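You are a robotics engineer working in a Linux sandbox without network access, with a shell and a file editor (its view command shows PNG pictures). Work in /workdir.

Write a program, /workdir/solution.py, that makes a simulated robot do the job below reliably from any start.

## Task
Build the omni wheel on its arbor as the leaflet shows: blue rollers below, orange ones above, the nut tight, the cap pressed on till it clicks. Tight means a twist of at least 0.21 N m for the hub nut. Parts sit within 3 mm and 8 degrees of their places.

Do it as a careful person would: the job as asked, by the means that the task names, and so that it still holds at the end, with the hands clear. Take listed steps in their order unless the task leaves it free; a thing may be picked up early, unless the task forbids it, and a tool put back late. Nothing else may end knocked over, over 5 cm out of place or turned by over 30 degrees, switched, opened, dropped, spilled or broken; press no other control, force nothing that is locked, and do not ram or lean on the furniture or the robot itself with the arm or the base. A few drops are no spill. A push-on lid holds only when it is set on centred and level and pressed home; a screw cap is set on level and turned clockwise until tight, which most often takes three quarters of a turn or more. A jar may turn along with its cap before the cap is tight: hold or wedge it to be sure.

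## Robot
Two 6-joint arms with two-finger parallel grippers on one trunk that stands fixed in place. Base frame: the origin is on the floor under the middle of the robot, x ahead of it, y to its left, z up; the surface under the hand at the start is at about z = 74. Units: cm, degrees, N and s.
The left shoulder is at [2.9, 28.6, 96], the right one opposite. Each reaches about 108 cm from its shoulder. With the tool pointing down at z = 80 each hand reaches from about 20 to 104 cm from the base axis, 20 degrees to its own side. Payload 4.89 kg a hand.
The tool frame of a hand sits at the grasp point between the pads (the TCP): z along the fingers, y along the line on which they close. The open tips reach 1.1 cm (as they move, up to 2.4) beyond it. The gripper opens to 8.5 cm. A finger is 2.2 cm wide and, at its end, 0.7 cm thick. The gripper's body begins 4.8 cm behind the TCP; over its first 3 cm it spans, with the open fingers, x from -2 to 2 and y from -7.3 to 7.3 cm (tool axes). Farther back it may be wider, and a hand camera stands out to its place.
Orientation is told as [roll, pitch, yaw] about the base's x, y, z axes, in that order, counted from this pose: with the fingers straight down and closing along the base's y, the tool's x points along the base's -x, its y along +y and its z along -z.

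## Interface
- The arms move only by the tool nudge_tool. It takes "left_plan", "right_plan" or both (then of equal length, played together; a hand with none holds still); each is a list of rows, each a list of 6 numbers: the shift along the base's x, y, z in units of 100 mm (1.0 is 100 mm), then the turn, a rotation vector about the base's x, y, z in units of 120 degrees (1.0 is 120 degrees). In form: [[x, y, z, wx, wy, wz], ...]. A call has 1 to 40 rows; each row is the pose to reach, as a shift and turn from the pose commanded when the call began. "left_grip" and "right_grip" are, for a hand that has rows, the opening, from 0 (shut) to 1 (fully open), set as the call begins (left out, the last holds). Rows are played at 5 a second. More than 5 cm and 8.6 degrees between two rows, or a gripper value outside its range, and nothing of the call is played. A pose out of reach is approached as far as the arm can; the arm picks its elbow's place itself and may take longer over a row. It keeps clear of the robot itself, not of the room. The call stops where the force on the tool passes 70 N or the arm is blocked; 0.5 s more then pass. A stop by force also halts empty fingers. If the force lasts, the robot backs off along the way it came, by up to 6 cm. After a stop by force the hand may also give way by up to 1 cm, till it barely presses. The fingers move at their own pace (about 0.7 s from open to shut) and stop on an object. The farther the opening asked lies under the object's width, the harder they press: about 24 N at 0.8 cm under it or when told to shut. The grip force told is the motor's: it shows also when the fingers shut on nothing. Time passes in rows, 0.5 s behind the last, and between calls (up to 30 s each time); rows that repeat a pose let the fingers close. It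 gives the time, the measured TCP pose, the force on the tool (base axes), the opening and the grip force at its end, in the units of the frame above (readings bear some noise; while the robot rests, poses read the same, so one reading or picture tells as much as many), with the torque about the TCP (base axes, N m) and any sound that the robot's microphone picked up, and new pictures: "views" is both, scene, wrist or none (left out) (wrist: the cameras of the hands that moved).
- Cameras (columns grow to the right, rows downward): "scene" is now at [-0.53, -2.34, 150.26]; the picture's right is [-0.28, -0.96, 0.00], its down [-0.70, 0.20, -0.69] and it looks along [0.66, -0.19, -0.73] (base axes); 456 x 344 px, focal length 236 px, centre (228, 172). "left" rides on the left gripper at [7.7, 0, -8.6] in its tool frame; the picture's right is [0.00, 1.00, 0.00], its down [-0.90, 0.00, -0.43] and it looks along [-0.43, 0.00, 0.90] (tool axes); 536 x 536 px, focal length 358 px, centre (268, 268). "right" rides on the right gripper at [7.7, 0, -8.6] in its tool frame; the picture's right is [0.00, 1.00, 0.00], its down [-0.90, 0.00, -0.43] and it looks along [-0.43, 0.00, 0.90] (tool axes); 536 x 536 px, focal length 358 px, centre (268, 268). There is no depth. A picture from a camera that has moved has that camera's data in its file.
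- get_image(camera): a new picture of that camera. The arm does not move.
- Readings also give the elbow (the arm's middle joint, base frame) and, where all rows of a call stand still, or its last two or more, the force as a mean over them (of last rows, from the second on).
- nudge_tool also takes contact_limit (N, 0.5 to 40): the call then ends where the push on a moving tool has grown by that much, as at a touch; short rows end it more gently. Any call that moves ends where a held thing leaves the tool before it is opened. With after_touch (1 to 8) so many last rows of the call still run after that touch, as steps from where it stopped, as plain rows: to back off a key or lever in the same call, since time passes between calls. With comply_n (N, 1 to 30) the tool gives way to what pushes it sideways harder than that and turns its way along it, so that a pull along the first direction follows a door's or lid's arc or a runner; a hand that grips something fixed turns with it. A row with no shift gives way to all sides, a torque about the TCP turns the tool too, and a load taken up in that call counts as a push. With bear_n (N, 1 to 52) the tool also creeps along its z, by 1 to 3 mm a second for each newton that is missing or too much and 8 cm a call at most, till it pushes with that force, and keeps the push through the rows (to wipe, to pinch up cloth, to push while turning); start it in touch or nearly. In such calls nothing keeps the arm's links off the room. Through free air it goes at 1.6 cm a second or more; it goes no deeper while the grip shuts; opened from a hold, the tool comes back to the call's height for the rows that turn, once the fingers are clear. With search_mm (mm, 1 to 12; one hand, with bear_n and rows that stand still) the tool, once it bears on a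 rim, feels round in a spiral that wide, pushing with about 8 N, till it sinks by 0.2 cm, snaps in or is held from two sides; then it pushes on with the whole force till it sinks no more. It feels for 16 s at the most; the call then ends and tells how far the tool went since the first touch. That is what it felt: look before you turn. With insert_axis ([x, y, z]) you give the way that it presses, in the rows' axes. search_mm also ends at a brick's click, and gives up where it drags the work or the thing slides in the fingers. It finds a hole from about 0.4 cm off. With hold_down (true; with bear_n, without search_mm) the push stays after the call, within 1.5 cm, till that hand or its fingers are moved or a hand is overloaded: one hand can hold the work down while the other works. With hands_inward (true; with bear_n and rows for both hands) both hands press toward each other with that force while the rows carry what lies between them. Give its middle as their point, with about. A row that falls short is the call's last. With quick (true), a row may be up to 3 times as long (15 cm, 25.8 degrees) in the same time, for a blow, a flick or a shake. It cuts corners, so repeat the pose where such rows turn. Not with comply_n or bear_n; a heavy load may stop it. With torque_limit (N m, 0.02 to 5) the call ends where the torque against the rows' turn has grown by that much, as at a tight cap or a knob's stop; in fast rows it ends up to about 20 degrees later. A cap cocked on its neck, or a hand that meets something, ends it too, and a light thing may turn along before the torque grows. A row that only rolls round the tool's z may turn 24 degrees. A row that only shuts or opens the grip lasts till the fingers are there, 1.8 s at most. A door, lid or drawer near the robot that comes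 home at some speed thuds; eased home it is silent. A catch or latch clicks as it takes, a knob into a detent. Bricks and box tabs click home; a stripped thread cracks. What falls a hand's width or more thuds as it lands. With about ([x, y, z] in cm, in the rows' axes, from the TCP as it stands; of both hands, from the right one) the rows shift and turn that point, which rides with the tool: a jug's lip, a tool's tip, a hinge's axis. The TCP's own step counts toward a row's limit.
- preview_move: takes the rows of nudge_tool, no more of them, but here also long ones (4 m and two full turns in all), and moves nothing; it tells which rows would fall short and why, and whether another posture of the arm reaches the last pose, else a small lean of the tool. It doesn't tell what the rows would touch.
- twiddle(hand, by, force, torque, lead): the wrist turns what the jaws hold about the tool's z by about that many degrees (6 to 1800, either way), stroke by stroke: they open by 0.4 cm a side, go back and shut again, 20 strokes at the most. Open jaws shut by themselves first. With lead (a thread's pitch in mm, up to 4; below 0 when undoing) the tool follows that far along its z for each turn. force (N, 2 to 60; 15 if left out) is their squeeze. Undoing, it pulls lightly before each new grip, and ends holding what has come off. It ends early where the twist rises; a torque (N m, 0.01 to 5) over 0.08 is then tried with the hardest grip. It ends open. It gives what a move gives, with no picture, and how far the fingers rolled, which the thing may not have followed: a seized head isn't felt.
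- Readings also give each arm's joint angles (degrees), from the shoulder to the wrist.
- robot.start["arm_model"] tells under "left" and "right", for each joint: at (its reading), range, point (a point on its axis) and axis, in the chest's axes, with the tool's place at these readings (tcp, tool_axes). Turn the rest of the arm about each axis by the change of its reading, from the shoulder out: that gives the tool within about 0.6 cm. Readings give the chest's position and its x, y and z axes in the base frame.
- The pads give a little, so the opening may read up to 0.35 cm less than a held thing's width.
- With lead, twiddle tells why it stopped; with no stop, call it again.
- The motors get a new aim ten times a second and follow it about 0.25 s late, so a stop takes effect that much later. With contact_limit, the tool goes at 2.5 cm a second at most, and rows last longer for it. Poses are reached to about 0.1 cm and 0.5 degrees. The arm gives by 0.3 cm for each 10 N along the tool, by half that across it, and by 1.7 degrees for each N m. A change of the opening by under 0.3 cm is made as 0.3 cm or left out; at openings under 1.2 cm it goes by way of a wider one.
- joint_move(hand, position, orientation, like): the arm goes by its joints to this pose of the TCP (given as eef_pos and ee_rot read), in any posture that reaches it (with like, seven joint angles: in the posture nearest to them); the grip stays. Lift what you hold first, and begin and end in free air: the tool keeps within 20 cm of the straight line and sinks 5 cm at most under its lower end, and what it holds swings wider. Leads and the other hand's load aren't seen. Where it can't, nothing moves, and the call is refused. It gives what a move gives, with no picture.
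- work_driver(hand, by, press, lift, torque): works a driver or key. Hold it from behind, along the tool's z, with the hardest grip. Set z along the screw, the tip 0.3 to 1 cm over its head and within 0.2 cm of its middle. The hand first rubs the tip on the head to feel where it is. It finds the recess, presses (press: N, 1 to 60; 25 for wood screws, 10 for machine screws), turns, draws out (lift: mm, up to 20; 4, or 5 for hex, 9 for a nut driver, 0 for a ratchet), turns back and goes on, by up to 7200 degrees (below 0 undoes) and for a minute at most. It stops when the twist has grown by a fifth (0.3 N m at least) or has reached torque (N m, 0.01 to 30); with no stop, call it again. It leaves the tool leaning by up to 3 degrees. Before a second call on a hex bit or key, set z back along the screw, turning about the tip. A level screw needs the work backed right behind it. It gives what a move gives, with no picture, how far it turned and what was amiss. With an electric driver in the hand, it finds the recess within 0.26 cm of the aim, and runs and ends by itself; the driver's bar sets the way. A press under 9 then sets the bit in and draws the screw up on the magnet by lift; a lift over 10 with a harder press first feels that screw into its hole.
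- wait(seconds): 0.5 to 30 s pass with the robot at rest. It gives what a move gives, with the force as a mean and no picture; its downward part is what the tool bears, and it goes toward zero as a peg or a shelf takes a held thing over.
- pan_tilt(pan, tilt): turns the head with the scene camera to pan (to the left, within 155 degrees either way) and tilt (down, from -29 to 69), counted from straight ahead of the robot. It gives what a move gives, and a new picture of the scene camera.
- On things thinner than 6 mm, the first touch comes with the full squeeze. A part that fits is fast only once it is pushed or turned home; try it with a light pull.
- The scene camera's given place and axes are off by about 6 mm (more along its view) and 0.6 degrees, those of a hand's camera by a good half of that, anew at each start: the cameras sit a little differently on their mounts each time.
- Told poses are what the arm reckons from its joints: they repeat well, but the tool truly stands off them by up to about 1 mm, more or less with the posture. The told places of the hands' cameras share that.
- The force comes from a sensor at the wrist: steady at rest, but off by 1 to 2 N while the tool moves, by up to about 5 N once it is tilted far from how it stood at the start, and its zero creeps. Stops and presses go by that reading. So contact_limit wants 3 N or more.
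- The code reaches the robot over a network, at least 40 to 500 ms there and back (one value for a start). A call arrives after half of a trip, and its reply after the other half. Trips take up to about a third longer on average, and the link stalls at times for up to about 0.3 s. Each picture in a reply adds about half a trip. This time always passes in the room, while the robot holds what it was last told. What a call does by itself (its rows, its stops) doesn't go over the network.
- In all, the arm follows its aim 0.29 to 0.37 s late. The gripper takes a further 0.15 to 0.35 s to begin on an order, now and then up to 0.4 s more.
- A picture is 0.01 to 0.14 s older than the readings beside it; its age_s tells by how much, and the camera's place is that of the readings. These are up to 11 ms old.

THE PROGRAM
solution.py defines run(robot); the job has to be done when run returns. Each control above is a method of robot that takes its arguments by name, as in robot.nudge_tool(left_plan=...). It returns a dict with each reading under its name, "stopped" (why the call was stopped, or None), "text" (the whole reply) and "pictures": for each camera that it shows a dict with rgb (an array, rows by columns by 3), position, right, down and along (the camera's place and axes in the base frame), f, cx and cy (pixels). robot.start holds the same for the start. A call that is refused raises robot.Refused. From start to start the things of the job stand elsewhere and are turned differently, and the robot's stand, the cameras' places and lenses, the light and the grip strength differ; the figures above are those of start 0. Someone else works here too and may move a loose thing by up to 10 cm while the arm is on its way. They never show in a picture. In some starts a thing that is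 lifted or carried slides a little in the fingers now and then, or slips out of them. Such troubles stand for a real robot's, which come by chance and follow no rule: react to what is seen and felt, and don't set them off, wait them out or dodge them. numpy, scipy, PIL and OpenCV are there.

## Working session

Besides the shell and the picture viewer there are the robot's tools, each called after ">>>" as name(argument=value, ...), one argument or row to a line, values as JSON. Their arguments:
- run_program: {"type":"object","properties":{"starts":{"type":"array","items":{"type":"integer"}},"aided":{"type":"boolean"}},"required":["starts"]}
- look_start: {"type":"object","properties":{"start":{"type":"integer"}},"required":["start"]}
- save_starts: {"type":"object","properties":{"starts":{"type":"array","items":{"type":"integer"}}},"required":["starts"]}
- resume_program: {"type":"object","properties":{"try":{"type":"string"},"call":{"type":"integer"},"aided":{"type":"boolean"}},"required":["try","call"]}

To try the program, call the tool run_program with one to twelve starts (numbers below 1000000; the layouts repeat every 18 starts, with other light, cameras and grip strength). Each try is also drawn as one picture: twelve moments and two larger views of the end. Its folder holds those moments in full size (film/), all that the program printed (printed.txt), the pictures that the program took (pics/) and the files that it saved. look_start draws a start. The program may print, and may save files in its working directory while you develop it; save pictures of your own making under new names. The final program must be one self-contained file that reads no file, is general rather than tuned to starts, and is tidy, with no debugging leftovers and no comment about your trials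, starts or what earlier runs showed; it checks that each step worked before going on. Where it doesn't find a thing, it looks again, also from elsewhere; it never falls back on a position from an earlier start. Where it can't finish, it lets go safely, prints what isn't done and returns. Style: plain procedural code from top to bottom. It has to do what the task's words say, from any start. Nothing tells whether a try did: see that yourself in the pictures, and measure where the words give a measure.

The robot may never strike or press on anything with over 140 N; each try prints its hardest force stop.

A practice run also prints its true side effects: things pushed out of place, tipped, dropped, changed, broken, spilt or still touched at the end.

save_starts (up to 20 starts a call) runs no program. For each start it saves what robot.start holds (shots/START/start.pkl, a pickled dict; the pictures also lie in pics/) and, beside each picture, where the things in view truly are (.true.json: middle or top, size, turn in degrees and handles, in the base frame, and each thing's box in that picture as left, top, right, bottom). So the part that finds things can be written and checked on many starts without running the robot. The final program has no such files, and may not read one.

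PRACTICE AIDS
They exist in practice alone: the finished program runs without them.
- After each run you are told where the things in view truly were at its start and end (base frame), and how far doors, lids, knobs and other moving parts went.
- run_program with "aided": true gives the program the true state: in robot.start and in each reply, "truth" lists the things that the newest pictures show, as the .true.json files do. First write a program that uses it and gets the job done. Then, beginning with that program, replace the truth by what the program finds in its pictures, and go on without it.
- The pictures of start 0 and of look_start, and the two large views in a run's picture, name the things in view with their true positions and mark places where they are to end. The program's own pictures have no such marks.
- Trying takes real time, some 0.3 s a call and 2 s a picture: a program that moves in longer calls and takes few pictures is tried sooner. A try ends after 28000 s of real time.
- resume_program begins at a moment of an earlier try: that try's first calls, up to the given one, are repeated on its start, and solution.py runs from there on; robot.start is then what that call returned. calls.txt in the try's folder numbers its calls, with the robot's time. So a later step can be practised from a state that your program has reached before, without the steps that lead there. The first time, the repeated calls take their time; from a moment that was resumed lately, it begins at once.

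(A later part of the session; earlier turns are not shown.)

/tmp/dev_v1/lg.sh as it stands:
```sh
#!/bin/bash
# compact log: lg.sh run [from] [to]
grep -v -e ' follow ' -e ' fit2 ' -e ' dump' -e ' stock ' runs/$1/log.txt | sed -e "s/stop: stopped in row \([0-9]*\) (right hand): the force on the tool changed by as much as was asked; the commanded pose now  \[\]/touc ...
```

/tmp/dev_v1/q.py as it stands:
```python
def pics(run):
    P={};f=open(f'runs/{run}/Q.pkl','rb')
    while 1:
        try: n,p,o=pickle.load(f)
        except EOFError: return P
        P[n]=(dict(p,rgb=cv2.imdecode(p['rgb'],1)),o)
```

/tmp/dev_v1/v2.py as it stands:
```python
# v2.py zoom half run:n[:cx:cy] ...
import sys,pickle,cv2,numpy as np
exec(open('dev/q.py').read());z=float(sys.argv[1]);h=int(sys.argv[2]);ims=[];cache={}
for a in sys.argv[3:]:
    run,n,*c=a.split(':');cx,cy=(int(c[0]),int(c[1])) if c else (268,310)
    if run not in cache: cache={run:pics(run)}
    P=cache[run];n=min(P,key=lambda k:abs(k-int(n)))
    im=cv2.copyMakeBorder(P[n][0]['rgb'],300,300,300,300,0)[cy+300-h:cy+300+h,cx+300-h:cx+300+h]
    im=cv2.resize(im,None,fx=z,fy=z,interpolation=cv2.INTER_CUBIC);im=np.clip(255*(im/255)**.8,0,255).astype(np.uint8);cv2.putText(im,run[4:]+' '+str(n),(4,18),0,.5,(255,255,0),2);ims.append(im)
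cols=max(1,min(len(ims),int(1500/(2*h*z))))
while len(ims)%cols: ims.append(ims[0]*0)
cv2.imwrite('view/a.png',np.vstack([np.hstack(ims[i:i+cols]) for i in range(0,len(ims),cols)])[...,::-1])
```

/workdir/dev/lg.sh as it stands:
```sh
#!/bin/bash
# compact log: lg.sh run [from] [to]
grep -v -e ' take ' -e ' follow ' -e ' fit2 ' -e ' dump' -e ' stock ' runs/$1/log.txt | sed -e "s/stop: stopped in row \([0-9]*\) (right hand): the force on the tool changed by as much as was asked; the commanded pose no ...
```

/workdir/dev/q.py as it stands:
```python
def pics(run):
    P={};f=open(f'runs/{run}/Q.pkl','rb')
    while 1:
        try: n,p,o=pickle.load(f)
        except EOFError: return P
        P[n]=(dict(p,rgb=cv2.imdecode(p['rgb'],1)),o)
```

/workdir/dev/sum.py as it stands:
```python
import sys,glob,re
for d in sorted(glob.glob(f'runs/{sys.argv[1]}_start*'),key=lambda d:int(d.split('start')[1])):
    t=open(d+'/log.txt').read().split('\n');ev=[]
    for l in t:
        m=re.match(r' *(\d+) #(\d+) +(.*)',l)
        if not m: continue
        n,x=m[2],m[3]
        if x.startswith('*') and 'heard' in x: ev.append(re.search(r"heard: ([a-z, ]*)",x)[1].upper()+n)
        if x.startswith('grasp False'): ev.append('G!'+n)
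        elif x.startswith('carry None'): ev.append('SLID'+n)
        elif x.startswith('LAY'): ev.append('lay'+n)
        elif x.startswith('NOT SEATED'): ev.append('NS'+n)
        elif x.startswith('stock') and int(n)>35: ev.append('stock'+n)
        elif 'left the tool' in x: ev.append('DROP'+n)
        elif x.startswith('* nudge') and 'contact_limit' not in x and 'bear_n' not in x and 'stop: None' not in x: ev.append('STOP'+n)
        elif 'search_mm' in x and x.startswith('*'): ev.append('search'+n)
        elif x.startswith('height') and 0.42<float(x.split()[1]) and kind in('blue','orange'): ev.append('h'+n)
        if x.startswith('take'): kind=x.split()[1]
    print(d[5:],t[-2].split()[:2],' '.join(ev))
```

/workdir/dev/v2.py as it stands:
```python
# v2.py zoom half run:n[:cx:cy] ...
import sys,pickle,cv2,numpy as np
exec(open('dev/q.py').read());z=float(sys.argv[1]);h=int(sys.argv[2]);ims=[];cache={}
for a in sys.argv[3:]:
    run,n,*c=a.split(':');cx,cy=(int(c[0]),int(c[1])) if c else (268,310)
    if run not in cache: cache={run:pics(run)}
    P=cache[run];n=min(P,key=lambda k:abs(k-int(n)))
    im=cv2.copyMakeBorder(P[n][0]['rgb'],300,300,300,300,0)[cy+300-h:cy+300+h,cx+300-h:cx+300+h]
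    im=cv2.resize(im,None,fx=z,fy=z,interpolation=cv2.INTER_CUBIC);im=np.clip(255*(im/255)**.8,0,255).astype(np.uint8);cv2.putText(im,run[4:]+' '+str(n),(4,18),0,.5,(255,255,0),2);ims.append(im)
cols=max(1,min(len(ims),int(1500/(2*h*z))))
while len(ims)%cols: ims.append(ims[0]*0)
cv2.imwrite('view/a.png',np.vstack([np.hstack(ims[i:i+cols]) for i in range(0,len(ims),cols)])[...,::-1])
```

>>> run_program(
  starts=[57,58,59,60,61,62,63,64,65,66,67,68],
)

```text
start 57: the program ran to its end; ended at 977 s after 365 calls; force stops 0; side effects: none; picture: runs/025_start57/film.png
truly, at the start (base frame, cm): middle carrier middle [82.6, 3.4, 75.2], turned -72.0 degrees; wheel cover middle [83.1, -46.8, 75.0], turned 13.0 degrees; blue roller middle [61.4, -27.3, 75.2], turned 32.0 degrees; blue roller middle [61.9, -9.7, 75.2], turned -53.0 degrees; blue roller middle [78.6, -11.5, 75.2], turned -5.0 degrees; blue roller middle [80.8, -35.9, 75.2], turned 128.0 degrees; blue roller middle [62.4, -0.7, 75.2], turned -168.0 degrees; orange roller middle [65.0, -44.5, 75.2], turned 107.0 degrees; orange roller middle [61.1, -37.8, 75.2], turned 3.0 degrees; orange roller middle [72.5, -40.3, 75.4], turned 26.0 degrees; orange roller middle [58.0, -49.5, 75.2], turned 175.0 degrees; orange roller middle [64.8, -50.7, 75.2], turned 134.0 degrees; hub washer middle [61.0, -17.5, 75.5], turned -90.0 degrees; hub nut middle [89.9, -29.1, 74.7], turned 166.0 degrees; hub cap middle [86.3, -36.5, 74.9], turned 47.0 degrees; lower carrier middle [80.6, -24.5, 80.1], turned -90.0 degrees
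truly, at the end (base frame, cm): middle carrier middle [80.5, -24.5, 79.3], turned -90.0 degrees; wheel cover middle [80.5, -24.6, 81.1], turned -18.0 degrees; blue roller middle [76.0, -24.5, 77.8], turned -89.0 degrees; blue roller middle [84.2, -27.1, 77.8], turned 55.0 degrees; blue roller middle [84.1, -21.8, 77.8], turned -54.0 degrees; blue roller middle [79.1, -20.2, 77.8], turned -162.0 degrees; orange roller middle [85.0, -24.5, 79.9], turned 90.0 degrees; orange roller middle [81.9, -20.2, 79.9], turned -18.0 degrees; orange roller middle [82.0, -28.7, 79.9], turned -162.0 degrees; orange roller middle [76.9, -21.8, 79.9], turned -126.0 degrees; orange roller middle [76.9, -27.1, 79.9], turned 126.0 degrees; hub washer middle [80.5, -24.4, 82.0], turned -90.0 degrees; hub nut middle [80.5, -24.5, 82.7], turned 128.0 degrees; hub cap middle [80.5, -24.5, 84.1], turned 48.0 degrees; lower carrier middle [80.6, -24.5, 80.1], turned -89.0 degrees; leaflet middle [106.0, -14.4, 87.3], turned -84.0 degrees
The wheel is built: the nut is tight and the cap has clicked on.

start 58: the program ran to its end; ended at 947 s after 362 calls; force stops 0; side effects: none; picture: runs/025_start58/film.png
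truly, at the start (base frame, cm): middle carrier middle [88.8, 14.2, 75.2], turned 159.0 degrees; wheel cover middle [79.7, -43.1, 75.0], turned 89.0 degrees; blue roller middle [61.1, -16.5, 75.2], turned 92.0 degrees; blue roller middle [71.4, 13.8, 75.2], turned -26.0 degrees; blue roller middle [60.7, -2.0, 75.2], turned 178.0 degrees; blue roller middle [87.4, 4.0, 75.2], turned -171.0 degrees; blue roller middle [61.1, 3.3, 75.2], turned -174.0 degrees; orange roller middle [82.8, -1.7, 75.2], turned 53.0 degrees; orange roller middle [60.9, -33.1, 75.2], turned 15.0 degrees; orange roller middle [90.3, -19.0, 75.2], turned -143.0 degrees; orange roller middle [69.8, -14.9, 75.2], turned 160.0 degrees; orange roller middle [87.8, -31.7, 75.2], turned 146.0 degrees; hub washer middle [61.0, -7.5, 75.5], turned -90.0 degrees; hub nut middle [80.1, -26.0, 74.7], turned 19.0 degrees; hub cap middle [77.8, -4.1, 74.9], turned -48.0 degrees; network module middle [66.5, 36.5, 75.8], turned -90.0 degrees
truly, at the end (base frame, cm): middle carrier middle [80.5, -14.5, 79.3], turned 128.0 degrees; wheel cover middle [80.5, -14.6, 81.1], turned -16.0 degrees; blue roller middle [79.0, -10.3, 77.8], turned 20.0 degrees; blue roller middle [84.2, -17.0, 77.8], turned -124.0 degrees; blue roller middle [76.0, -14.6, 77.8], turned -88.0 degrees; orange roller middle [76.9, -17.2, 79.9], turned -52.0 degrees; orange roller middle [81.7, -10.2, 79.9], turned -16.0 degrees; orange roller middle [82.0, -18.7, 79.9], turned -160.0 degrees; orange roller middle [85.0, -14.3, 79.9], turned 91.0 degrees; orange roller middle [76.8, -12.0, 79.9], turned -124.0 degrees; hub washer middle [80.5, -14.4, 82.0], turned -89.0 degrees; hub nut middle [80.5, -14.5, 82.7], turned -1.0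 degrees; hub cap middle [80.5, -14.5, 84.1], turned -64.0 degrees; lower carrier middle [80.6, -14.5, 80.1], turned -88.0 degrees; network module middle [66.5, 36.5, 75.8], turned -90.0 degrees; cooling fan middle [63.5, 53.5, 77.0], turned -90.0 degrees
The wheel is built: the nut is tight and the cap has clicked on.

start 59: the program ran to its end; ended at 1053 s after 358 calls; force stops 0; side effects: none; picture: runs/025_start59/film.png
truly, at the start (base frame, cm): middle carrier middle [84.8, -10.2, 75.2], turned 175.0 degrees; wheel cover middle [85.7, -39.1, 75.0], turned 159.0 degrees; blue roller middle [63.7, -26.6, 75.2], turned 91.0 degrees; blue roller middle [59.4, -7.7, 75.2], turned -146.0 degrees; blue roller middle [75.3, -9.1, 75.2], turned -78.0 degrees; blue roller middle [80.5, -0.3, 75.2], turned 139.0 degrees; blue roller middle [59.0, -27.0, 75.2], turned 6.0 degrees; orange roller middle [60.7, -50.5, 75.2], turned 158.0 degrees; orange roller middle [89.6, -25.1, 75.2], turned -159.0 degrees; orange roller middle [75.1, -38.8, 75.2], turned 120.0 degrees; orange roller middle [61.7, -40.0, 75.2], turned 105.0 degrees; orange roller middle [80.7, -52.7, 75.2], turned 115.0 degrees; hub washer middle [61.0, -17.5, 75.5], turned -90.0 degrees; hub nut middle [60.7, -1.0, 74.7], turned 148.0 degrees; hub cap middle [60.8, -33.8, 74.9], turned -110.0 degrees; network module middle [66.5, 26.5, 75.8], turned -90.0 degrees
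truly, at the end (base frame, cm): middle carrier middle [80.5, -24.4, 79.3], turned -161.0 degrees; wheel cover middle [80.6, -24.4, 81.1], turned 127.0 degrees; blue roller middle [84.2, -27.0, 77.8], turned -125.0 degrees; blue roller middle [79.0, -20.2, 77.8], turned -161.0 degrees; blue roller middle [79.2, -28.7, 77.8], turned -17.0 degrees; blue roller middle [76.0, -24.5, 77.8], turned 91.0 degrees; orange roller middle [81.9, -20.2, 79.9], turned 163.0 degrees; orange roller middle [85.0, -24.3, 79.9], turned 91.0 degrees; orange roller middle [76.9, -21.8, 79.9], turned -125.0 degrees; orange roller middle [76.9, -27.0, 79.9], turned 127.0 degrees; orange roller middle [81.9, -28.6, 79.9], turned -161.0 degrees; hub washer middle [80.5, -24.4, 82.0], turned -89.0 degrees; hub nut middle [80.5, -24.5, 82.7], turned 124.0 degrees; hub cap middle [80.5, -24.5, 84.1], turned -106.0 degrees; lower carrier middle [80.6, -24.5, 80.1], turned -89.0 degrees; cooling fan middle [63.5, 43.5, 77.0], turned -90.0 degrees
The wheel is built: the nut is tight and the cap has clicked on.

start 60: the program ran to its end; ended at 907 s after 336 calls; force stops 0; side effects: none; picture: runs/025_start60/film.png
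truly, at the start (base frame, cm): middle carrier middle [82.7, 7.6, 75.2], turned -30.0 degrees; wheel cover middle [84.4, -32.9, 75.0], turned -100.0 degrees; blue roller middle [57.0, 4.3, 75.2], turned -4.0 degrees; blue roller middle [62.9, -1.1, 75.2], turned -122.0 degrees; blue roller middle [63.3, -19.2, 75.2], turned 100.0 degrees; blue roller middle [89.5, -7.7, 75.2], turned -67.0 degrees; blue roller middle [61.4, -39.3, 75.2], turned 62.0 degrees; orange roller middle [60.9, -26.0, 75.2], turned -17.0 degrees; orange roller middle [77.7, -4.6, 75.2], turned -13.0 degrees; orange roller middle [74.5, -26.6, 75.2], turned 32.0 degrees; orange roller middle [58.5, -15.7, 75.2], turned 80.0 degrees; orange roller middle [75.4, -35.2, 75.2], turned -92.0 degrees; hub washer middle [61.0, -7.5, 75.5], turned -90.0 degrees; hub nut middle [68.5, 13.8, 74.7], turned 95.0 degrees; hub cap middle [89.5, -18.1, 74.9], turned -54.0 degrees; blade fuse middle [73.5, 30.0, 75.9], turned -90.0 degrees
truly, at the end (base frame, cm): middle carrier middle [80.5, -14.5, 79.3], turned -18.0 degrees; wheel cover middle [80.4, -14.5, 81.1], turned -90.0 degrees; blue roller middle [84.1, -11.9, 77.8], turned -54.0 degrees; blue roller middle [79.1, -10.2, 77.8], turned -162.0 degrees; blue roller middle [76.0, -14.5, 77.8], turned -90.0 degrees; orange roller middle [81.8, -10.2, 79.9], turned -18.0 degrees; orange roller middle [85.0, -14.5, 79.9], turned -90.0 degrees; orange roller middle [81.9, -18.8, 79.9], turned 18.0 degrees; orange roller middle [76.8, -11.9, 79.9], turned 54.0 degrees; orange roller middle [76.9, -17.2, 79.9], turned 126.0 degrees; hub washer middle [80.5, -14.6, 82.0], turned -91.0 degrees; hub nut middle [80.5, -14.5, 82.7], turned 46.0 degrees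; hub cap middle [80.5, -14.5, 84.1], turned -69.0 degrees; lower carrier middle [80.6, -14.5, 80.1], turned -90.0 degrees; leaflet middle [106.4, -8.7, 87.3], turned -100.0 degrees; network module middle [66.5, 36.5, 75.8], turned -90.0 degrees
The wheel is built: the nut is tight and the cap has clicked on.

start 61: the program ran to its end; ended at 957 s after 368 calls; force stops 0; side effects: none; picture: runs/025_start61/film.png
truly, at the start (base frame, cm): middle carrier middle [77.5, 7.0, 75.2], turned 126.0 degrees; wheel cover middle [79.0, -39.3, 75.0], turned 14.0 degrees; blue roller middle [55.3, -20.4, 75.2], turned 38.0 degrees; blue roller middle [57.6, 11.6, 75.2], turned 157.0 degrees; blue roller middle [85.0, -18.7, 75.2], turned -3.0 degrees; blue roller middle [70.7, -4.1, 75.2], turned 170.0 degrees; blue roller middle [64.2, 13.9, 75.2], turned 68.0 degrees; orange roller middle [82.6, -26.5, 75.2], turned 142.0 degrees; orange roller middle [58.7, 3.3, 75.2], turned 106.0 degrees; orange roller middle [55.9, -35.2, 75.2], turned 9.0 degrees; orange roller middle [67.9, -30.5, 75.3], turned -20.0 degrees; orange roller middle [54.2, -28.5, 75.2], turned 178.0 degrees; hub washer middle [56.0, -7.5, 75.5], turned -90.0 degrees; hub nut middle [59.1, -2.8, 74.7], turned -130.0 degrees; hub cap middle [83.2, -4.7, 74.9], turned 33.0 degrees; lower carrier middle [75.6, -14.5, 80.1], turned -90.0 degrees
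truly, at the end (base frame, cm): middle carrier middle [75.5, -14.5, 79.3], turned 128.0 degrees; wheel cover middle [75.4, -14.6, 81.1], turned -16.0 degrees; blue roller middle [71.0, -14.6, 77.8], turned -88.0 degrees; blue roller middle [79.0, -11.7, 77.8], turned -52.0 degrees; blue roller middle [74.0, -10.2, 77.8], turned -160.0 degrees; blue roller middle [79.2, -17.0, 77.8], turned 56.0 degrees; orange roller middle [71.9, -17.2, 79.9], turned 128.0 degrees; orange roller middle [77.0, -18.7, 79.9], turned -160.0 degrees; orange roller middle [71.7, -12.0, 79.9], turned 56.0 degrees; orange roller middle [80.0, -14.3, 79.9], turned 92.0 degrees; orange roller middle [76.7, -10.2, 79.9], turned 164.0 degrees; hub washer middle [75.5, -14.4, 82.0], turned -89.0 degrees; hub nut middle [75.5, -14.5, 82.7], turned -169.0 degrees; hub cap middle [75.5, -14.5, 84.1], turned 32.0 degrees; lower carrier middle [75.6, -14.5, 80.1], turned -88.0 degrees; leaflet middle [102.1, -9.1, 87.3], turned -92.0 degrees
The wheel is built: the nut is tight and the cap has clicked on.

start 62: the program ran to its end; ended at 997 s after 391 calls; force stops 0; side effects: none; picture: runs/025_start62/film.png
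truly, at the start (base frame, cm): middle carrier middle [81.2, 2.3, 75.2], turned -17.0 degrees; wheel cover middle [84.0, -42.9, 75.0], turned -117.0 degrees; blue roller middle [81.1, -9.4, 75.2], turned -34.0 degrees; blue roller middle [57.6, -21.3, 75.2], turned 97.0 degrees; blue roller middle [58.3, 0.4, 75.2], turned 44.0 degrees; blue roller middle [89.7, -30.3, 75.2], turned 81.0 degrees; blue roller middle [70.3, -18.5, 75.2], turned 173.0 degrees; orange roller middle [70.4, -12.8, 75.7], turned -153.0 degrees; orange roller middle [63.7, -23.3, 75.2], turned -27.0 degrees; orange roller middle [73.6, -42.0, 75.2], turned 73.0 degrees; orange roller middle [54.9, -31.0, 75.0], turned 104.0 degrees; orange roller middle [60.9, -40.3, 75.2], turned 159.0 degrees; hub washer middle [61.0, -12.5, 75.5], turned -90.0 degrees; hub cap middle [84.2, -30.0, 74.9], turned -144.0 degrees; blade fuse middle [73.5, 25.0, 75.9], turned -90.0 degrees; network module middle [66.5, 31.5, 75.8], turned -90.0 degrees
truly, at the end (base frame, cm): middle carrier middle [80.5, -19.4, 79.3], turned -17.0 degrees; wheel cover middle [80.4, -19.4, 81.1], turned -89.0 degrees; blue roller middle [76.0, -19.6, 77.8], turned 91.0 degrees; blue roller middle [79.1, -15.2, 77.8], turned -161.0 degrees; blue roller middle [84.1, -16.8, 77.8], turned -53.0 degrees; blue roller middle [79.1, -23.7, 77.8], turned -17.0 degrees; blue roller middle [84.2, -22.1, 77.8], turned -126.0 degrees; orange roller middle [85.0, -19.4, 79.9], turned -89.0 degrees; orange roller middle [76.9, -16.8, 79.9], turned 55.0 degrees; orange roller middle [82.0, -23.7, 79.9], turned -161.0 degrees; orange roller middle [76.9, -22.1, 79.9], turned 127.0 degrees; orange roller middle [81.8, -15.2, 79.9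], turned 163.0 degrees; hub washer middle [80.5, -19.4, 82.0], turned -90.0 degrees; hub nut middle [80.5, -19.5, 82.7], turned -33.0 degrees; hub cap middle [80.5, -19.5, 84.1], turned -159.0 degrees; lower carrier middle [80.6, -19.5, 80.1], turned -90.0 degrees
The wheel is built: the nut is tight and the cap has clicked on.

start 63: the program ran to its end; ended at 1047 s after 387 calls; force stops 0; side effects: none; picture: runs/025_start63/film.png
truly, at the start (base frame, cm): middle carrier middle [71.8, 2.6, 75.2], turned -117.0 degrees; wheel cover middle [71.1, -35.6, 75.0], turned -74.0 degrees; blue roller middle [63.8, 13.7, 75.2], turned 130.0 degrees; blue roller middle [51.8, 13.7, 75.2], turned 49.0 degrees; blue roller middle [57.0, -7.8, 75.7], turned 1.0 degrees; blue roller middle [52.2, -38.3, 75.2], turned 169.0 degrees; blue roller middle [50.8, -0.8, 75.2], turned -122.0 degrees; orange roller middle [51.0, -14.1, 75.2], turned 85.0 degrees; orange roller middle [55.1, -21.2, 75.4], turned -174.0 degrees; orange roller middle [49.3, -32.9, 75.2], turned -162.0 degrees; orange roller middle [58.0, -16.2, 75.4], turned 96.0 degrees; orange roller middle [64.5, -16.6, 75.2], turned 96.0 degrees; hub washer middle [51.0, -7.5, 75.5], turned -90.0 degrees; hub nut middle [49.2, 6.6, 74.7], turned 142.0 degrees; hub cap middle [72.6, -25.2, 74.9], turned 26.0 degrees; blade fuse middle [63.5, 30.0, 75.9], turned -90.0 degrees
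truly, at the end (base frame, cm): middle carrier middle [70.5, -14.5, 79.3], turned -89.0 degrees; wheel cover middle [70.4, -14.5, 81.1], turned -89.0 degrees; blue roller middle [66.0, -14.6, 77.8], turned 91.0 degrees; blue roller middle [69.1, -10.2, 77.8], turned 19.0 degrees; blue roller middle [74.2, -17.0, 77.8], turned 55.0 degrees; blue roller middle [69.2, -18.8, 77.8], turned 163.0 degrees; orange roller middle [66.9, -11.8, 79.9], turned 55.0 degrees; orange roller middle [72.0, -18.7, 79.9], turned -161.0 degrees; orange roller middle [71.8, -10.2, 79.9], turned 163.0 degrees; orange roller middle [67.0, -17.3, 79.9], turned 127.0 degrees; orange roller middle [75.0, -14.3, 79.9], turned -89.0 degrees; hub washer middle [70.5, -14.5, 82.0], turned -91.0 degrees; hub nut middle [70.5, -14.5, 82.7], turned 128.0 degrees; hub cap middle [70.5, -14.5, 84.1], turned 26.0 degrees; lower carrier middle [70.6, -14.5, 80.1], turned -89.0 degrees; leaflet middle [96.4, -16.4, 87.3], turned -87.0 degrees
The wheel is built: the nut is tight and the cap has clicked on.

start 64: the program ran to its end; ended at 910 s after 348 calls; force stops 0; side effects: none; picture: runs/025_start64/film.png
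truly, at the start (base frame, cm): middle carrier middle [84.4, 5.4, 75.2], turned -83.0 degrees; wheel cover middle [79.4, -37.9, 75.0], turned 95.0 degrees; blue roller middle [68.1, 11.9, 75.2], turned 36.0 degrees; blue roller middle [74.3, -1.4, 75.2], turned -68.0 degrees; blue roller middle [61.6, -0.3, 75.2], turned -155.0 degrees; blue roller middle [68.2, 0.6, 75.7], turned -13.0 degrees; blue roller middle [74.2, 11.0, 75.2], turned -177.0 degrees; orange roller middle [63.2, -12.6, 75.2], turned -21.0 degrees; orange roller middle [75.0, -26.3, 75.2], turned -77.0 degrees; orange roller middle [60.8, -29.6, 75.2], turned -161.0 degrees; orange roller middle [89.8, -38.2, 75.2], turned 140.0 degrees; orange roller middle [59.2, -23.0, 75.2], turned 153.0 degrees; hub washer middle [61.0, -7.5, 75.5], turned -90.0 degrees; hub nut middle [80.2, -27.1, 74.7], turned 24.0 degrees; hub cap middle [70.2, -14.9, 74.9], turned -175.0 degrees; lower carrier middle [80.6, -14.5, 80.1], turned -90.0 degrees
truly, at the end (base frame, cm): middle carrier middle [80.5, -14.4, 79.3], turned -88.0 degrees; wheel cover middle [80.6, -14.4, 81.1], turned 128.0 degrees; blue roller middle [79.2, -18.8, 77.8], turned -16.0 degrees; blue roller middle [76.0, -14.6, 77.8], turned 92.0 degrees; blue roller middle [79.0, -10.2, 77.8], turned -161.0 degrees; blue roller middle [84.2, -17.0, 77.8], turned 55.0 degrees; blue roller middle [84.1, -11.7, 77.8], turned 127.0 degrees; orange roller middle [82.0, -18.6, 79.9], turned 20.0 degrees; orange roller middle [77.0, -17.2, 79.9], turned -52.0 degrees; orange roller middle [81.7, -10.1, 79.9], turned 164.0 degrees; orange roller middle [85.0, -14.3, 79.9], turned 92.0 degrees; orange roller middle [76.8, -12.0, 79.9], turned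 -123.0 degrees; hub washer middle [80.5, -14.5, 82.0], turned -88.0 degrees; hub nut middle [80.5, -14.5, 82.7], turned 6.0 degrees; hub cap middle [80.5, -14.5, 84.1], turned -83.0 degrees; lower carrier middle [80.6, -14.5, 80.1], turned -88.0 degrees
The wheel is built: the nut is tight and the cap has clicked on.

start 65: the program ran to its end; ended at 1060 s after 403 calls; force stops 0; side effects: none; picture: runs/025_start65/film.png
truly, at the start (base frame, cm): middle carrier middle [83.7, 8.2, 75.2], turned -56.0 degrees; wheel cover middle [84.5, -36.3, 75.0], turned 73.0 degrees; blue roller middle [80.8, -25.7, 75.2], turned -78.0 degrees; blue roller middle [61.0, -25.4, 75.2], turned -162.0 degrees; blue roller middle [86.0, -3.0, 75.2], turned -169.0 degrees; blue roller middle [63.5, 8.8, 75.2], turned -99.0 degrees; orange roller middle [61.5, -38.0, 75.2], turned -160.0 degrees; orange roller middle [73.7, -29.7, 75.2], turned -143.0 degrees; orange roller middle [59.5, -18.9, 75.2], turned -87.0 degrees; orange roller middle [61.0, -31.4, 75.2], turned -81.0 degrees; hub washer middle [61.0, -7.5, 75.5], turned -90.0 degrees; hub nut middle [90.4, -13.9, 74.7], turned 145.0 degrees; hub cap middle [57.1, -30.1, 74.9], turned -63.0 degrees; blade fuse middle [73.5, 30.0, 75.9], turned -90.0 degrees; network module middle [66.5, 36.5, 75.8], turned -90.0 degrees; processor module middle [73.0, 36.5, 75.8], turned -90.0 degrees
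truly, at the end (base frame, cm): middle carrier middle [80.5, -14.5, 79.3], turned -90.0 degrees; wheel cover middle [80.6, -14.5, 81.1], turned 54.0 degrees; blue roller middle [76.0, -14.6, 77.8], turned 90.0 degrees; blue roller middle [84.1, -11.9, 77.8], turned 126.0 degrees; blue roller middle [84.1, -17.2, 77.8], turned 54.0 degrees; orange roller middle [81.9, -10.2, 79.9], turned 162.0 degrees; orange roller middle [85.0, -14.4, 79.9], turned 90.0 degrees; orange roller middle [81.9, -18.7, 79.9], turned -162.0 degrees; orange roller middle [76.9, -11.8, 79.9], turned 55.0 degrees; orange roller middle [76.9, -17.1, 79.9], turned -54.0 degrees; hub washer middle [80.5, -14.4, 82.0], turned -91.0 degrees; hub nut middle [80.5, -14.5, 82.7], turned 151.0 degrees; hub cap middle [80.5, -14.5, 84.1], turned -63.0 degrees; lower carrier middle [80.6, -14.5, 80.1], turned -90.0 degrees; leaflet middle [105.2, -24.0, 87.3], turned -92.0 degrees; network module middle [66.5, 36.5, 75.8], turned -90.0 degrees
The wheel is built: the nut is tight and the cap has clicked on.

start 66: the program ran to its end; ended at 1126 s after 392 calls; force stops 0; side effects: none; picture: runs/025_start66/film.png
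truly, at the start (base frame, cm): middle carrier middle [80.6, 7.5, 75.2], turned 179.0 degrees; wheel cover middle [84.8, -41.7, 75.0], turned -164.0 degrees; blue roller middle [69.6, -25.1, 75.7], turned -63.0 degrees; blue roller middle [64.1, 2.5, 75.2], turned -147.0 degrees; blue roller middle [60.6, -5.3, 75.2], turned 47.0 degrees; blue roller middle [63.6, -21.3, 75.2], turned 123.0 degrees; blue roller middle [56.7, -24.5, 75.2], turned 131.0 degrees; orange roller middle [59.5, -41.0, 75.2], turned -175.0 degrees; orange roller middle [74.5, -44.4, 75.2], turned -68.0 degrees; orange roller middle [60.6, -30.9, 75.2], turned -91.0 degrees; orange roller middle [66.4, -52.8, 75.0], turned -7.0 degrees; hub washer middle [61.0, -12.5, 75.5], turned -90.0 degrees; hub nut middle [61.8, 4.2, 74.7], turned -143.0 degrees; hub cap middle [86.1, -28.8, 74.9], turned -4.0 degrees; network module middle [66.5, 31.5, 75.8], turned -90.0 degrees; blade fuse middle [73.5, 25.0, 75.9], turned -90.0 degrees
truly, at the end (base frame, cm): middle carrier middle [80.5, -19.5, 79.3], turned -161.0 degrees; wheel cover middle [80.5, -19.4, 81.1], turned -161.0 degrees; blue roller middle [84.2, -22.1, 77.8], turned -125.0 degrees; blue roller middle [84.0, -16.7, 77.8], turned -53.0 degrees; blue roller middle [76.0, -19.6, 77.8], turned 92.0 degrees; orange roller middle [81.7, -15.2, 79.9], turned 163.0 degrees; orange roller middle [76.8, -16.9, 79.9], turned -124.0 degrees; orange roller middle [81.9, -23.7, 79.9], turned 19.0 degrees; orange roller middle [76.9, -22.2, 79.9], turned 128.0 degrees; orange roller middle [84.9, -19.4, 79.9], turned 91.0 degrees; hub washer middle [80.5, -19.5, 82.0], turned -89.0 degrees; hub nut middle [80.5, -19.5, 82.7], turned -126.0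 degrees; hub cap middle [80.5, -19.5, 84.1], turned -4.0 degrees; lower carrier middle [80.6, -19.5, 80.1], turned -89.0 degrees; leaflet middle [107.8, -14.0, 87.3], turned -101.0 degrees; cooling fan middle [63.5, 48.5, 77.0], turned -90.0 degrees
The wheel is built: the nut is tight and the cap has clicked on.

start 67: the program ran to its end; ended at 603 s after 274 calls; force stops 0; side effects: none; picture: runs/025_start67/film.png
truly, at the start (base frame, cm): middle carrier middle [86.5, 10.4, 75.2], turned 98.0 degrees; wheel cover middle [83.5, -27.6, 75.0], turned -107.0 degrees; blue roller middle [65.7, -13.8, 75.2], turned 150.0 degrees; blue roller middle [61.1, 6.5, 75.2], turned -158.0 degrees; blue roller middle [68.2, 11.9, 75.2], turned -42.0 degrees; blue roller middle [88.0, -4.0, 75.2], turned 161.0 degrees; blue roller middle [62.4, -38.3, 75.2], turned 33.0 degrees; orange roller middle [60.7, 0.5, 75.2], turned 137.0 degrees; orange roller middle [84.0, -39.6, 75.2], turned 51.0 degrees; orange roller middle [60.9, -25.7, 75.2], turned 43.0 degrees; orange roller middle [59.5, -16.2, 75.2], turned -81.0 degrees; orange roller middle [76.6, -40.7, 75.2], turned -60.0 degrees; hub washer middle [61.0, -7.5, 75.5], turned -90.0 degrees; hub nut middle [88.0, -16.7, 74.7], turned -175.0 degrees; hub cap middle [71.8, -15.6, 74.9], turned 81.0 degrees; blade fuse middle [73.5, 30.0, 75.9], turned -90.0 degrees
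truly, at the end (base frame, cm): middle carrier middle [80.5, -14.5, 79.3], turned 126.0 degrees; wheel cover middle [88.4, -11.5, 78.4], turned -95.0 degrees; blue roller middle [79.1, -18.8, 77.8], turned 161.0 degrees; blue roller middle [79.2, -10.2, 77.8], turned -162.0 degrees; blue roller middle [84.1, -17.2, 77.8], turned 54.0 degrees; blue roller middle [84.1, -11.9, 77.8], turned 126.0 degrees; blue roller middle [76.0, -14.5, 77.8], turned 90.0 degrees; orange roller middle [81.9, -18.8, 79.9], turned 17.0 degrees; orange roller middle [85.0, -14.5, 79.9], turned 89.0 degrees; orange roller middle [76.8, -17.1, 79.9], turned -55.0 degrees; hub washer middle [61.0, -7.5, 75.5], turned -90.0 degrees; hub nut middle [88.0, -16.7, 74.7], turned -175.0 degrees; hub cap middle [71.8, -15.6, 74.9], turned 81.0 degrees; network module middle [66.5, 36.5, 75.8], turned -90.0 degrees; cooling fan middle [63.5, 53.5, 77.0], turned -90.0 degrees; processor module middle [73.0, 36.5, 75.8], turned -90.0 degrees
Not finished: a part of the kind 'cover' lies out of reach. Still to be fitted: cover, washer, nut, cap.

start 68: the program ran to its end; ended at 923 s after 350 calls; force stops 0; side effects: none; picture: runs/025_start68/film.png
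truly, at the start (base frame, cm): middle carrier middle [70.4, 8.3, 75.2], turned 45.0 degrees; wheel cover middle [72.5, -41.8, 75.0], turned -86.0 degrees; blue roller middle [51.4, 2.9, 75.2], turned 147.0 degrees; blue roller middle [71.9, -3.4, 75.2], turned 164.0 degrees; blue roller middle [79.8, -4.1, 75.2], turned 17.0 degrees; blue roller middle [66.3, -6.3, 75.2], turned 65.0 degrees; blue roller middle [68.1, -32.9, 75.2], turned 161.0 degrees; orange roller middle [50.7, -6.4, 75.2], turned 39.0 degrees; orange roller middle [78.4, -10.4, 75.2], turned 87.0 degrees; orange roller middle [72.8, -8.8, 75.2], turned 30.0 degrees; orange roller middle [80.3, -20.9, 75.2], turned -99.0 degrees; orange roller middle [52.1, -22.0, 75.2], turned -170.0 degrees; hub washer middle [51.0, -12.5, 75.5], turned -90.0 degrees; hub nut middle [77.4, -31.8, 74.7], turned 138.0 degrees; hub cap middle [50.4, -34.8, 74.9], turned -8.0 degrees; blade fuse middle [63.5, 25.0, 75.9], turned -90.0 degrees
truly, at the end (base frame, cm): middle carrier middle [70.5, -19.4, 79.3], turned 56.0 degrees; wheel cover middle [70.4, -19.4, 81.1], turned -88.0 degrees; blue roller middle [69.2, -23.8, 77.8], turned 164.0 degrees; blue roller middle [74.1, -16.7, 77.8], turned 127.0 degrees; blue roller middle [69.0, -15.2, 77.8], turned 20.0 degrees; blue roller middle [66.0, -19.6, 77.8], turned -88.0 degrees; orange roller middle [67.0, -22.2, 79.9], turned -52.0 degrees; orange roller middle [72.0, -23.7, 79.9], turned -160.0 degrees; orange roller middle [66.8, -16.9, 79.9], turned 56.0 degrees; orange roller middle [75.0, -19.3, 79.9], turned -88.0 degrees; orange roller middle [71.8, -15.1, 79.9], turned 164.0 degrees; hub washer middle [70.5, -19.4, 82.0], turned -88.0 degrees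; hub nut middle [70.5, -19.5, 82.7], turned 118.0 degrees; hub cap middle [70.5, -19.5, 84.1], turned -8.0 degrees; lower carrier middle [70.6, -19.5, 80.1], turned -88.0 degrees; processor module middle [63.0, 31.5, 75.8], turned -90.0 degrees
The wheel is built: the nut is tight and the cap has clicked on.
```

```bash
cd /workdir; python3 dev/sum.py 025
```

```text
025_start57 ['1309', '#363'] stock89 lay170 lay210 lay236 SNAP363
025_start58 ['1320', '#360'] stock61 lay73 lay99 lay139 SNAP360
025_start59 ['1394', '#356'] SLID137 lay141 lay195 G!321 stock334 SNAP356
025_start60 ['1396', '#334'] lay42 lay110 search260 SNAP334
025_start61 ['1431', '#366'] G!68 stock81 lay121 lay216 lay242 SNAP366
025_start62 ['1447', '#389'] lay167 h179 h182 h185 h188 h191 lay196 lay222 lay248 stock367 SNAP389
025_start63 ['1481', '#385'] lay56 lay82 lay122 lay203 lay229 lay255 SNAP385
025_start64 ['1273', '#346'] lay70 lay110 lay177 SNAP346
025_start65 ['1535', '#401'] G!82 stock95 h107 h110 h113 h116 h119 lay124 lay150 lay245 lay271 SNAP391
025_start66 ['1627', '#390'] lay56 lay96 lay122 lay234 h246 h249 h252 h255 h258 lay263 SNAP378
025_start67 ['773', '#273'] lay84 G!163 stock176 lay230 DROP259 SLID260 stock273
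025_start68 ['1484', '#348'] G!179 stock192 lay218 SNAP336
```

```bash
cd /workdir; W=175 dev/lg.sh 025_start67 256 274; grep "#273 " runs/025_start67/log.txt | cut -c1-200; for a in "62 172 183" "65 100 111" "66 239 250"; do set -- $a; echo; grep -v " stock\| dump" runs/025_start$1/log.txt | awk -v a=$2 -v b=$3 '{n=substr($2,2)+0; if(n>=a&&n<=b)print}' | sed -e 's/stop: stopped.*\[\]//' -e 's/  */ /g' | cut -c1-190; done; python3 dev/v2.py 2.5 90 025_start62:175 025_start62:177 025_start65:103 025_start65:105 025_start66:242 025_start66:244
```

```text
 619 #258 grasp True [83.72 -27.95 77.4 ] yaw 0 lean [-0. -0.] o5.3 m0.24 c0.00 open 3.91 held cover [0.06 0.2 1.63] ax [-0.003 0.001 -1. ] yaw 162.1 s0.87 n286
 624 #259 * nudge_tool {} stop: stopped in row 12 (right hand): the held thing left the tool; the commanded pose is now the measured one [] F [0.3, -0.6, 0.5] T [0.08, 0.02, 0
 625 #260 carry None d None None
 773 #273 stock co[ 89.1 -11.5  78.9] wa[61.1 -7.5 75.7] ca[ 71.9 -15.6  74.9]

 422 #175 follow orange [ 61.35 -31.65 75.24] ax [-0.999 0.047 0. ] yaw 177.3 s0.52 n44 d [ 0.01 -0.09 -0. ]
 422 #175 grasp True [ 61.34 -31.55 77.17] yaw -1 lean [-0. 0.] o3.4 m0.50 c0.00 open 1.91 held orange [ 0.03 -0.06 1.95] ax [0.999 0.035 0. ] yaw 2.0 s0.52 n44
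 428 #177 outline [-0. -0.1 0.1 -0.8]
 428 #177 carry carrier [ 80.55 -19.52 80.39] ax [-0.003 0. 1. ] yaw 35.7 s0.72 n297 d [ 0.013 -0.028 -0.001] -0.03
 434 #179 * nudge_tool {'contact_limit': 3} F [-1.7, -0.3, 0.8] T [0.01, -0.23, -0.01] o 1.91
 434 #179 height 0.47 lat [-0.03 -0.02]
 441 #182 * nudge_tool {'contact_limit': 3} F [-1.5, -0.2, 1.0] T [-0.02, -0.2, -0.02] o 1.91
 441 #182 height 0.64 lat [-0.02 0.13]

 229 #103 follow blue [ 88.49 -23.07 75.18] ax [ 0.221 0.975 -0. ] yaw 77.2 s0.57 n42 d [ 0.02 -0. -0. ]
 229 #103 grasp True [ 88.47 -23.07 77.11] yaw 79 lean [-0. 0.] o3.4 m0.47 c0.03 open 1.91 held blue [ 0.01 -0.03 1.96] ax [-0.999 -0.04 -0.001] yaw -177.7 s0.57 n42
 238 #105 outline [-0.5 1.1 0.3 -0.5]
 238 #105 carry arbor [ 80.51 -14.45 78.23] ax [-0. 0. 1.] yaw 36.1 s0.87 n160 d [-0.003 -0.016 -0.001] 0.05
 247 #107 * nudge_tool {'contact_limit': 3} F [-0.1, -0.5, 0.4] T [0.0, 0.03, 0.03] o 1.91
 247 #107 height 0.45 lat [-0.03 -0.06]
 255 #110 * nudge_tool {'contact_limit': 3} F [0.2, -0.1, 0.7] T [-0.02, 0.05, 0.03] o 1.91
 255 #110 height 0.66 lat [-0.05 0.14]

 672 #242 follow orange [ 61.16 -43.58 75.23] ax [1. 0.003 0. ] yaw 0.2 s0.61 n41 d [0.08 0.01 0. ]
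 672 #242 grasp True [ 61.07 -43.59 77.16] yaw -1 lean [ 0. -0.] o3.4 m0.50 c0.00 open 1.86 held orange [-0.06 -0.02 1.93] ax [-1. 0.014 -0.003] yaw 179.2 s0.61 n41
 680 #244 outline [-0.1 -0.3 0.3 0.3]
 680 #244 carry carrier [ 80.43 -19.38 80.38] ax [ 0.001 -0. 1. ] yaw 35.4 s0.82 n233 d [0.009 0.054 0. ] -0.12
 687 #246 * nudge_tool {'contact_limit': 3} F [-0.2, -0.6, -0.2] T [0.05, 0.01, -0.01] o 1.86
 687 #246 height 0.47 lat [-0.08 0. ]
 695 #249 * nudge_tool {'contact_limit': 3} F [0.5, -1.1, 0.2] T [0.11, 0.02, -0.01] o 1.86
 695 #249 height 0.60 lat [-0.05 0.2 ]
```

View /workdir/view/a.png

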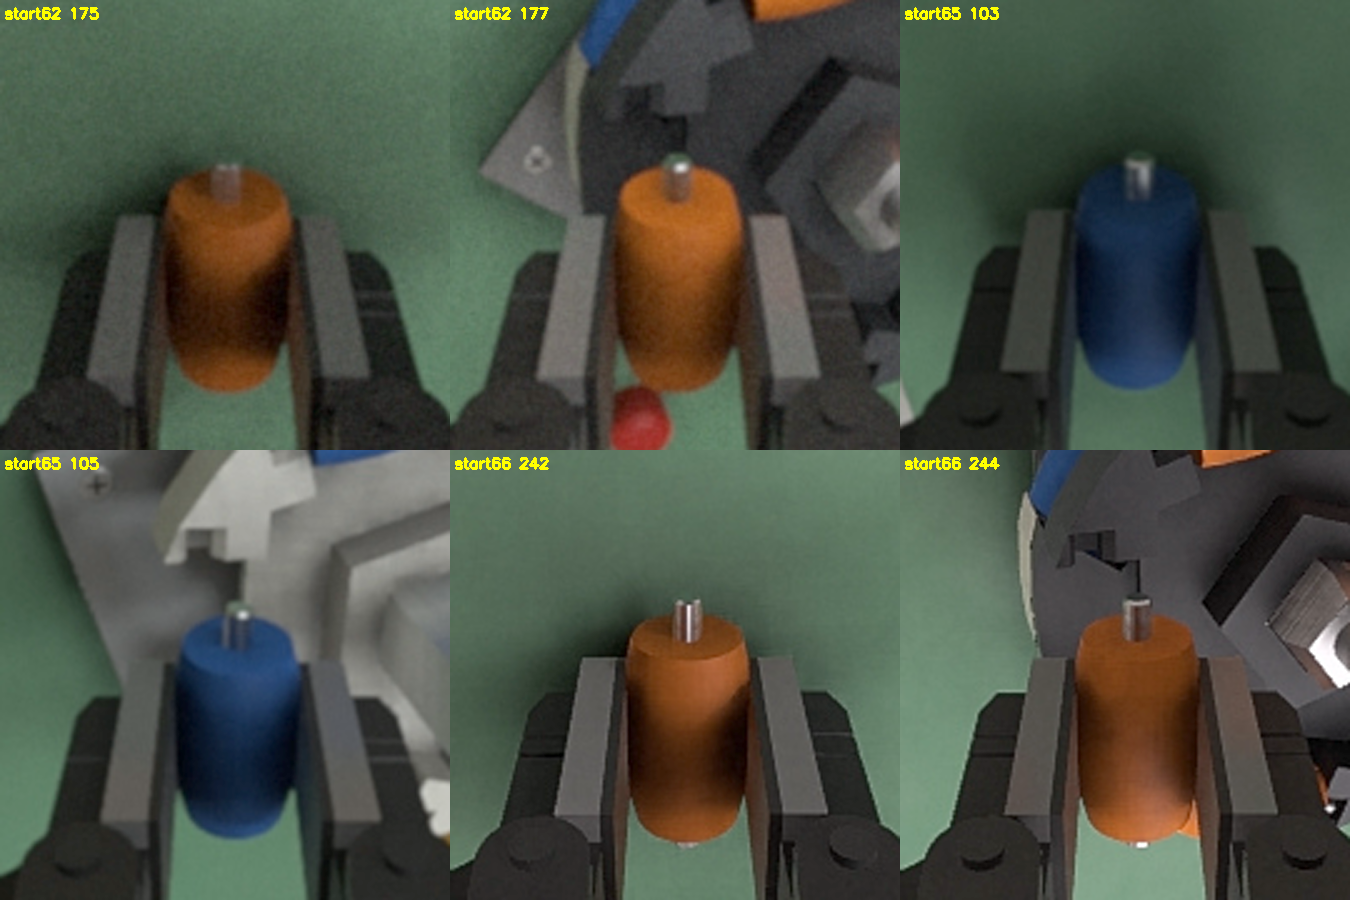

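```bash
cd /workdir; python3 - <<'E'
import glob,re,numpy as np
rows=[]
for d in glob.glob('runs/0[12][259]_start*'):
    held=None
    try: f=open(d+'/log.txt')
    except: continue
    for l in f:
        m=re.search(r'grasp True.*lean \[(.*?)\].*held (blue|orange) \[(.*?)\] ax \[(.*?)\]',l)
        if m: held=(m[2],np.array(m[3].split(),float),np.array(m[4].split(),float),np.linalg.norm(np.array(m[1].split(),float)));first=True
        elif 'grasp' in l: held=None
        m=re.search(r'height (\S+) lat \[(.*?)\]',l)
        if m and held and first: rows.append((held[0]=='blue',held[1][2],held[1][0],abs(held[2][1]),held[3],float(m[1]),*np.array(m[2].split(),float)));first=False
R=np.array(rows);print(len(R))
for b in (1,0):
  for lo,hi in ((1.7,1.9),(1.9,1.95),(1.95,2.0),(2.0,2.1),(2.1,2.2),(2.2,2.4)):
    s=R[(R[:,0]==b)&(R[:,1]>=lo)&(R[:,1]<hi)]
    if len(s): print('blue' if b else 'orange',lo,hi,len(s),np.percentile(s[:,5],[0,10,50,90,100]).round(2))
print(np.histogram(R[:,5],np.arange(-0.2,1.3,.05))[0])
np.set_printoptions(suppress=True,linewidth=150);print(R[R[:,5]>0.3].round(2))
E
```

```text
485
blue 1.7 1.9 16 [-0.03  0.01  0.04  0.23  0.93]
blue 1.9 1.95 118 [-0.08 -0.02  0.03  0.19  0.44]
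blue 1.95 2.0 92 [-0.1  -0.05  0.02  0.14  0.45]
blue 2.0 2.1 10 [-0.04 -0.    0.02  0.05  0.06]
blue 2.1 2.2 9 [-0.11 -0.04  0.    0.03  0.03]
blue 2.2 2.4 1 [0.02 0.02 0.02 0.02 0.02]
orange 1.7 1.9 15 [-0.03  0.01  0.05  0.19  0.44]
orange 1.9 1.95 115 [-0.06  0.    0.04  0.18  1.13]
orange 1.95 2.0 94 [-0.05 -0.01  0.02  0.14  0.47]
orange 2.0 2.1 10 [0.01 0.01 0.03 0.05 0.05]
orange 2.1 2.2 4 [-0.03 -0.02  0.01  0.11  0.15]
orange 2.2 2.4 1 [0.15 0.15 0.15 0.15 0.15]
[  0   1  13  62 236  59  43  44   5   4   5   2   6   3   0   0   0   0
   0   0   0   0   1   0   0   0   1   0   0]
[[ 0.    1.91  0.01  0.03  0.    0.43 -0.09 -0.12]
 [ 0.    1.88  0.07  0.03  0.    0.44 -0.09 -0.1 ]
 [ 0.    1.96 -0.04  0.    0.    0.37  0.   -0.04]
 [ 1.    1.96  0.01  0.04  0.    0.45 -0.03 -0.06]
 [ 1.    1.91 -0.01  0.03  0.    0.41 -0.04 -0.09]
 [ 1.    1.91  0.06  0.03  0.    0.32  0.04 -0.04]
 [ 1.    1.95 -0.03  0.01  0.    0.32  0.02 -0.  ]
 [ 0.    1.95  0.03  0.04  0.    0.47 -0.03 -0.02]
 [ 0.    1.94  0.04  0.04  0.    0.35  0.   -0.04]
 [ 1.    1.91  0.    0.    0.    0.44 -0.02 -0.02]
 [ 0.    1.94  0.02  0.    0.    1.13  0.02  0.04]
 [ 1.    1.88 -0.04  0.03  8.06  0.93  0.02  0.04]
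 [ 1.    1.95 -0.03  0.04  0.    0.43  0.04 -0.02]
 [ 1.    1.91 -0.1   0.04  0.    0.4  -0.01 -0.08]
 [ 1.    1.97  0.03  0.    0.    0.34 -0.   -0.09]
 [ 0.    1.93 -0.06  0.01  0.    0.47 -0.08  0.  ]
 [ 0.    1.93  0.03  0.03  0.    0.32  0.05 -0.  ]]
```

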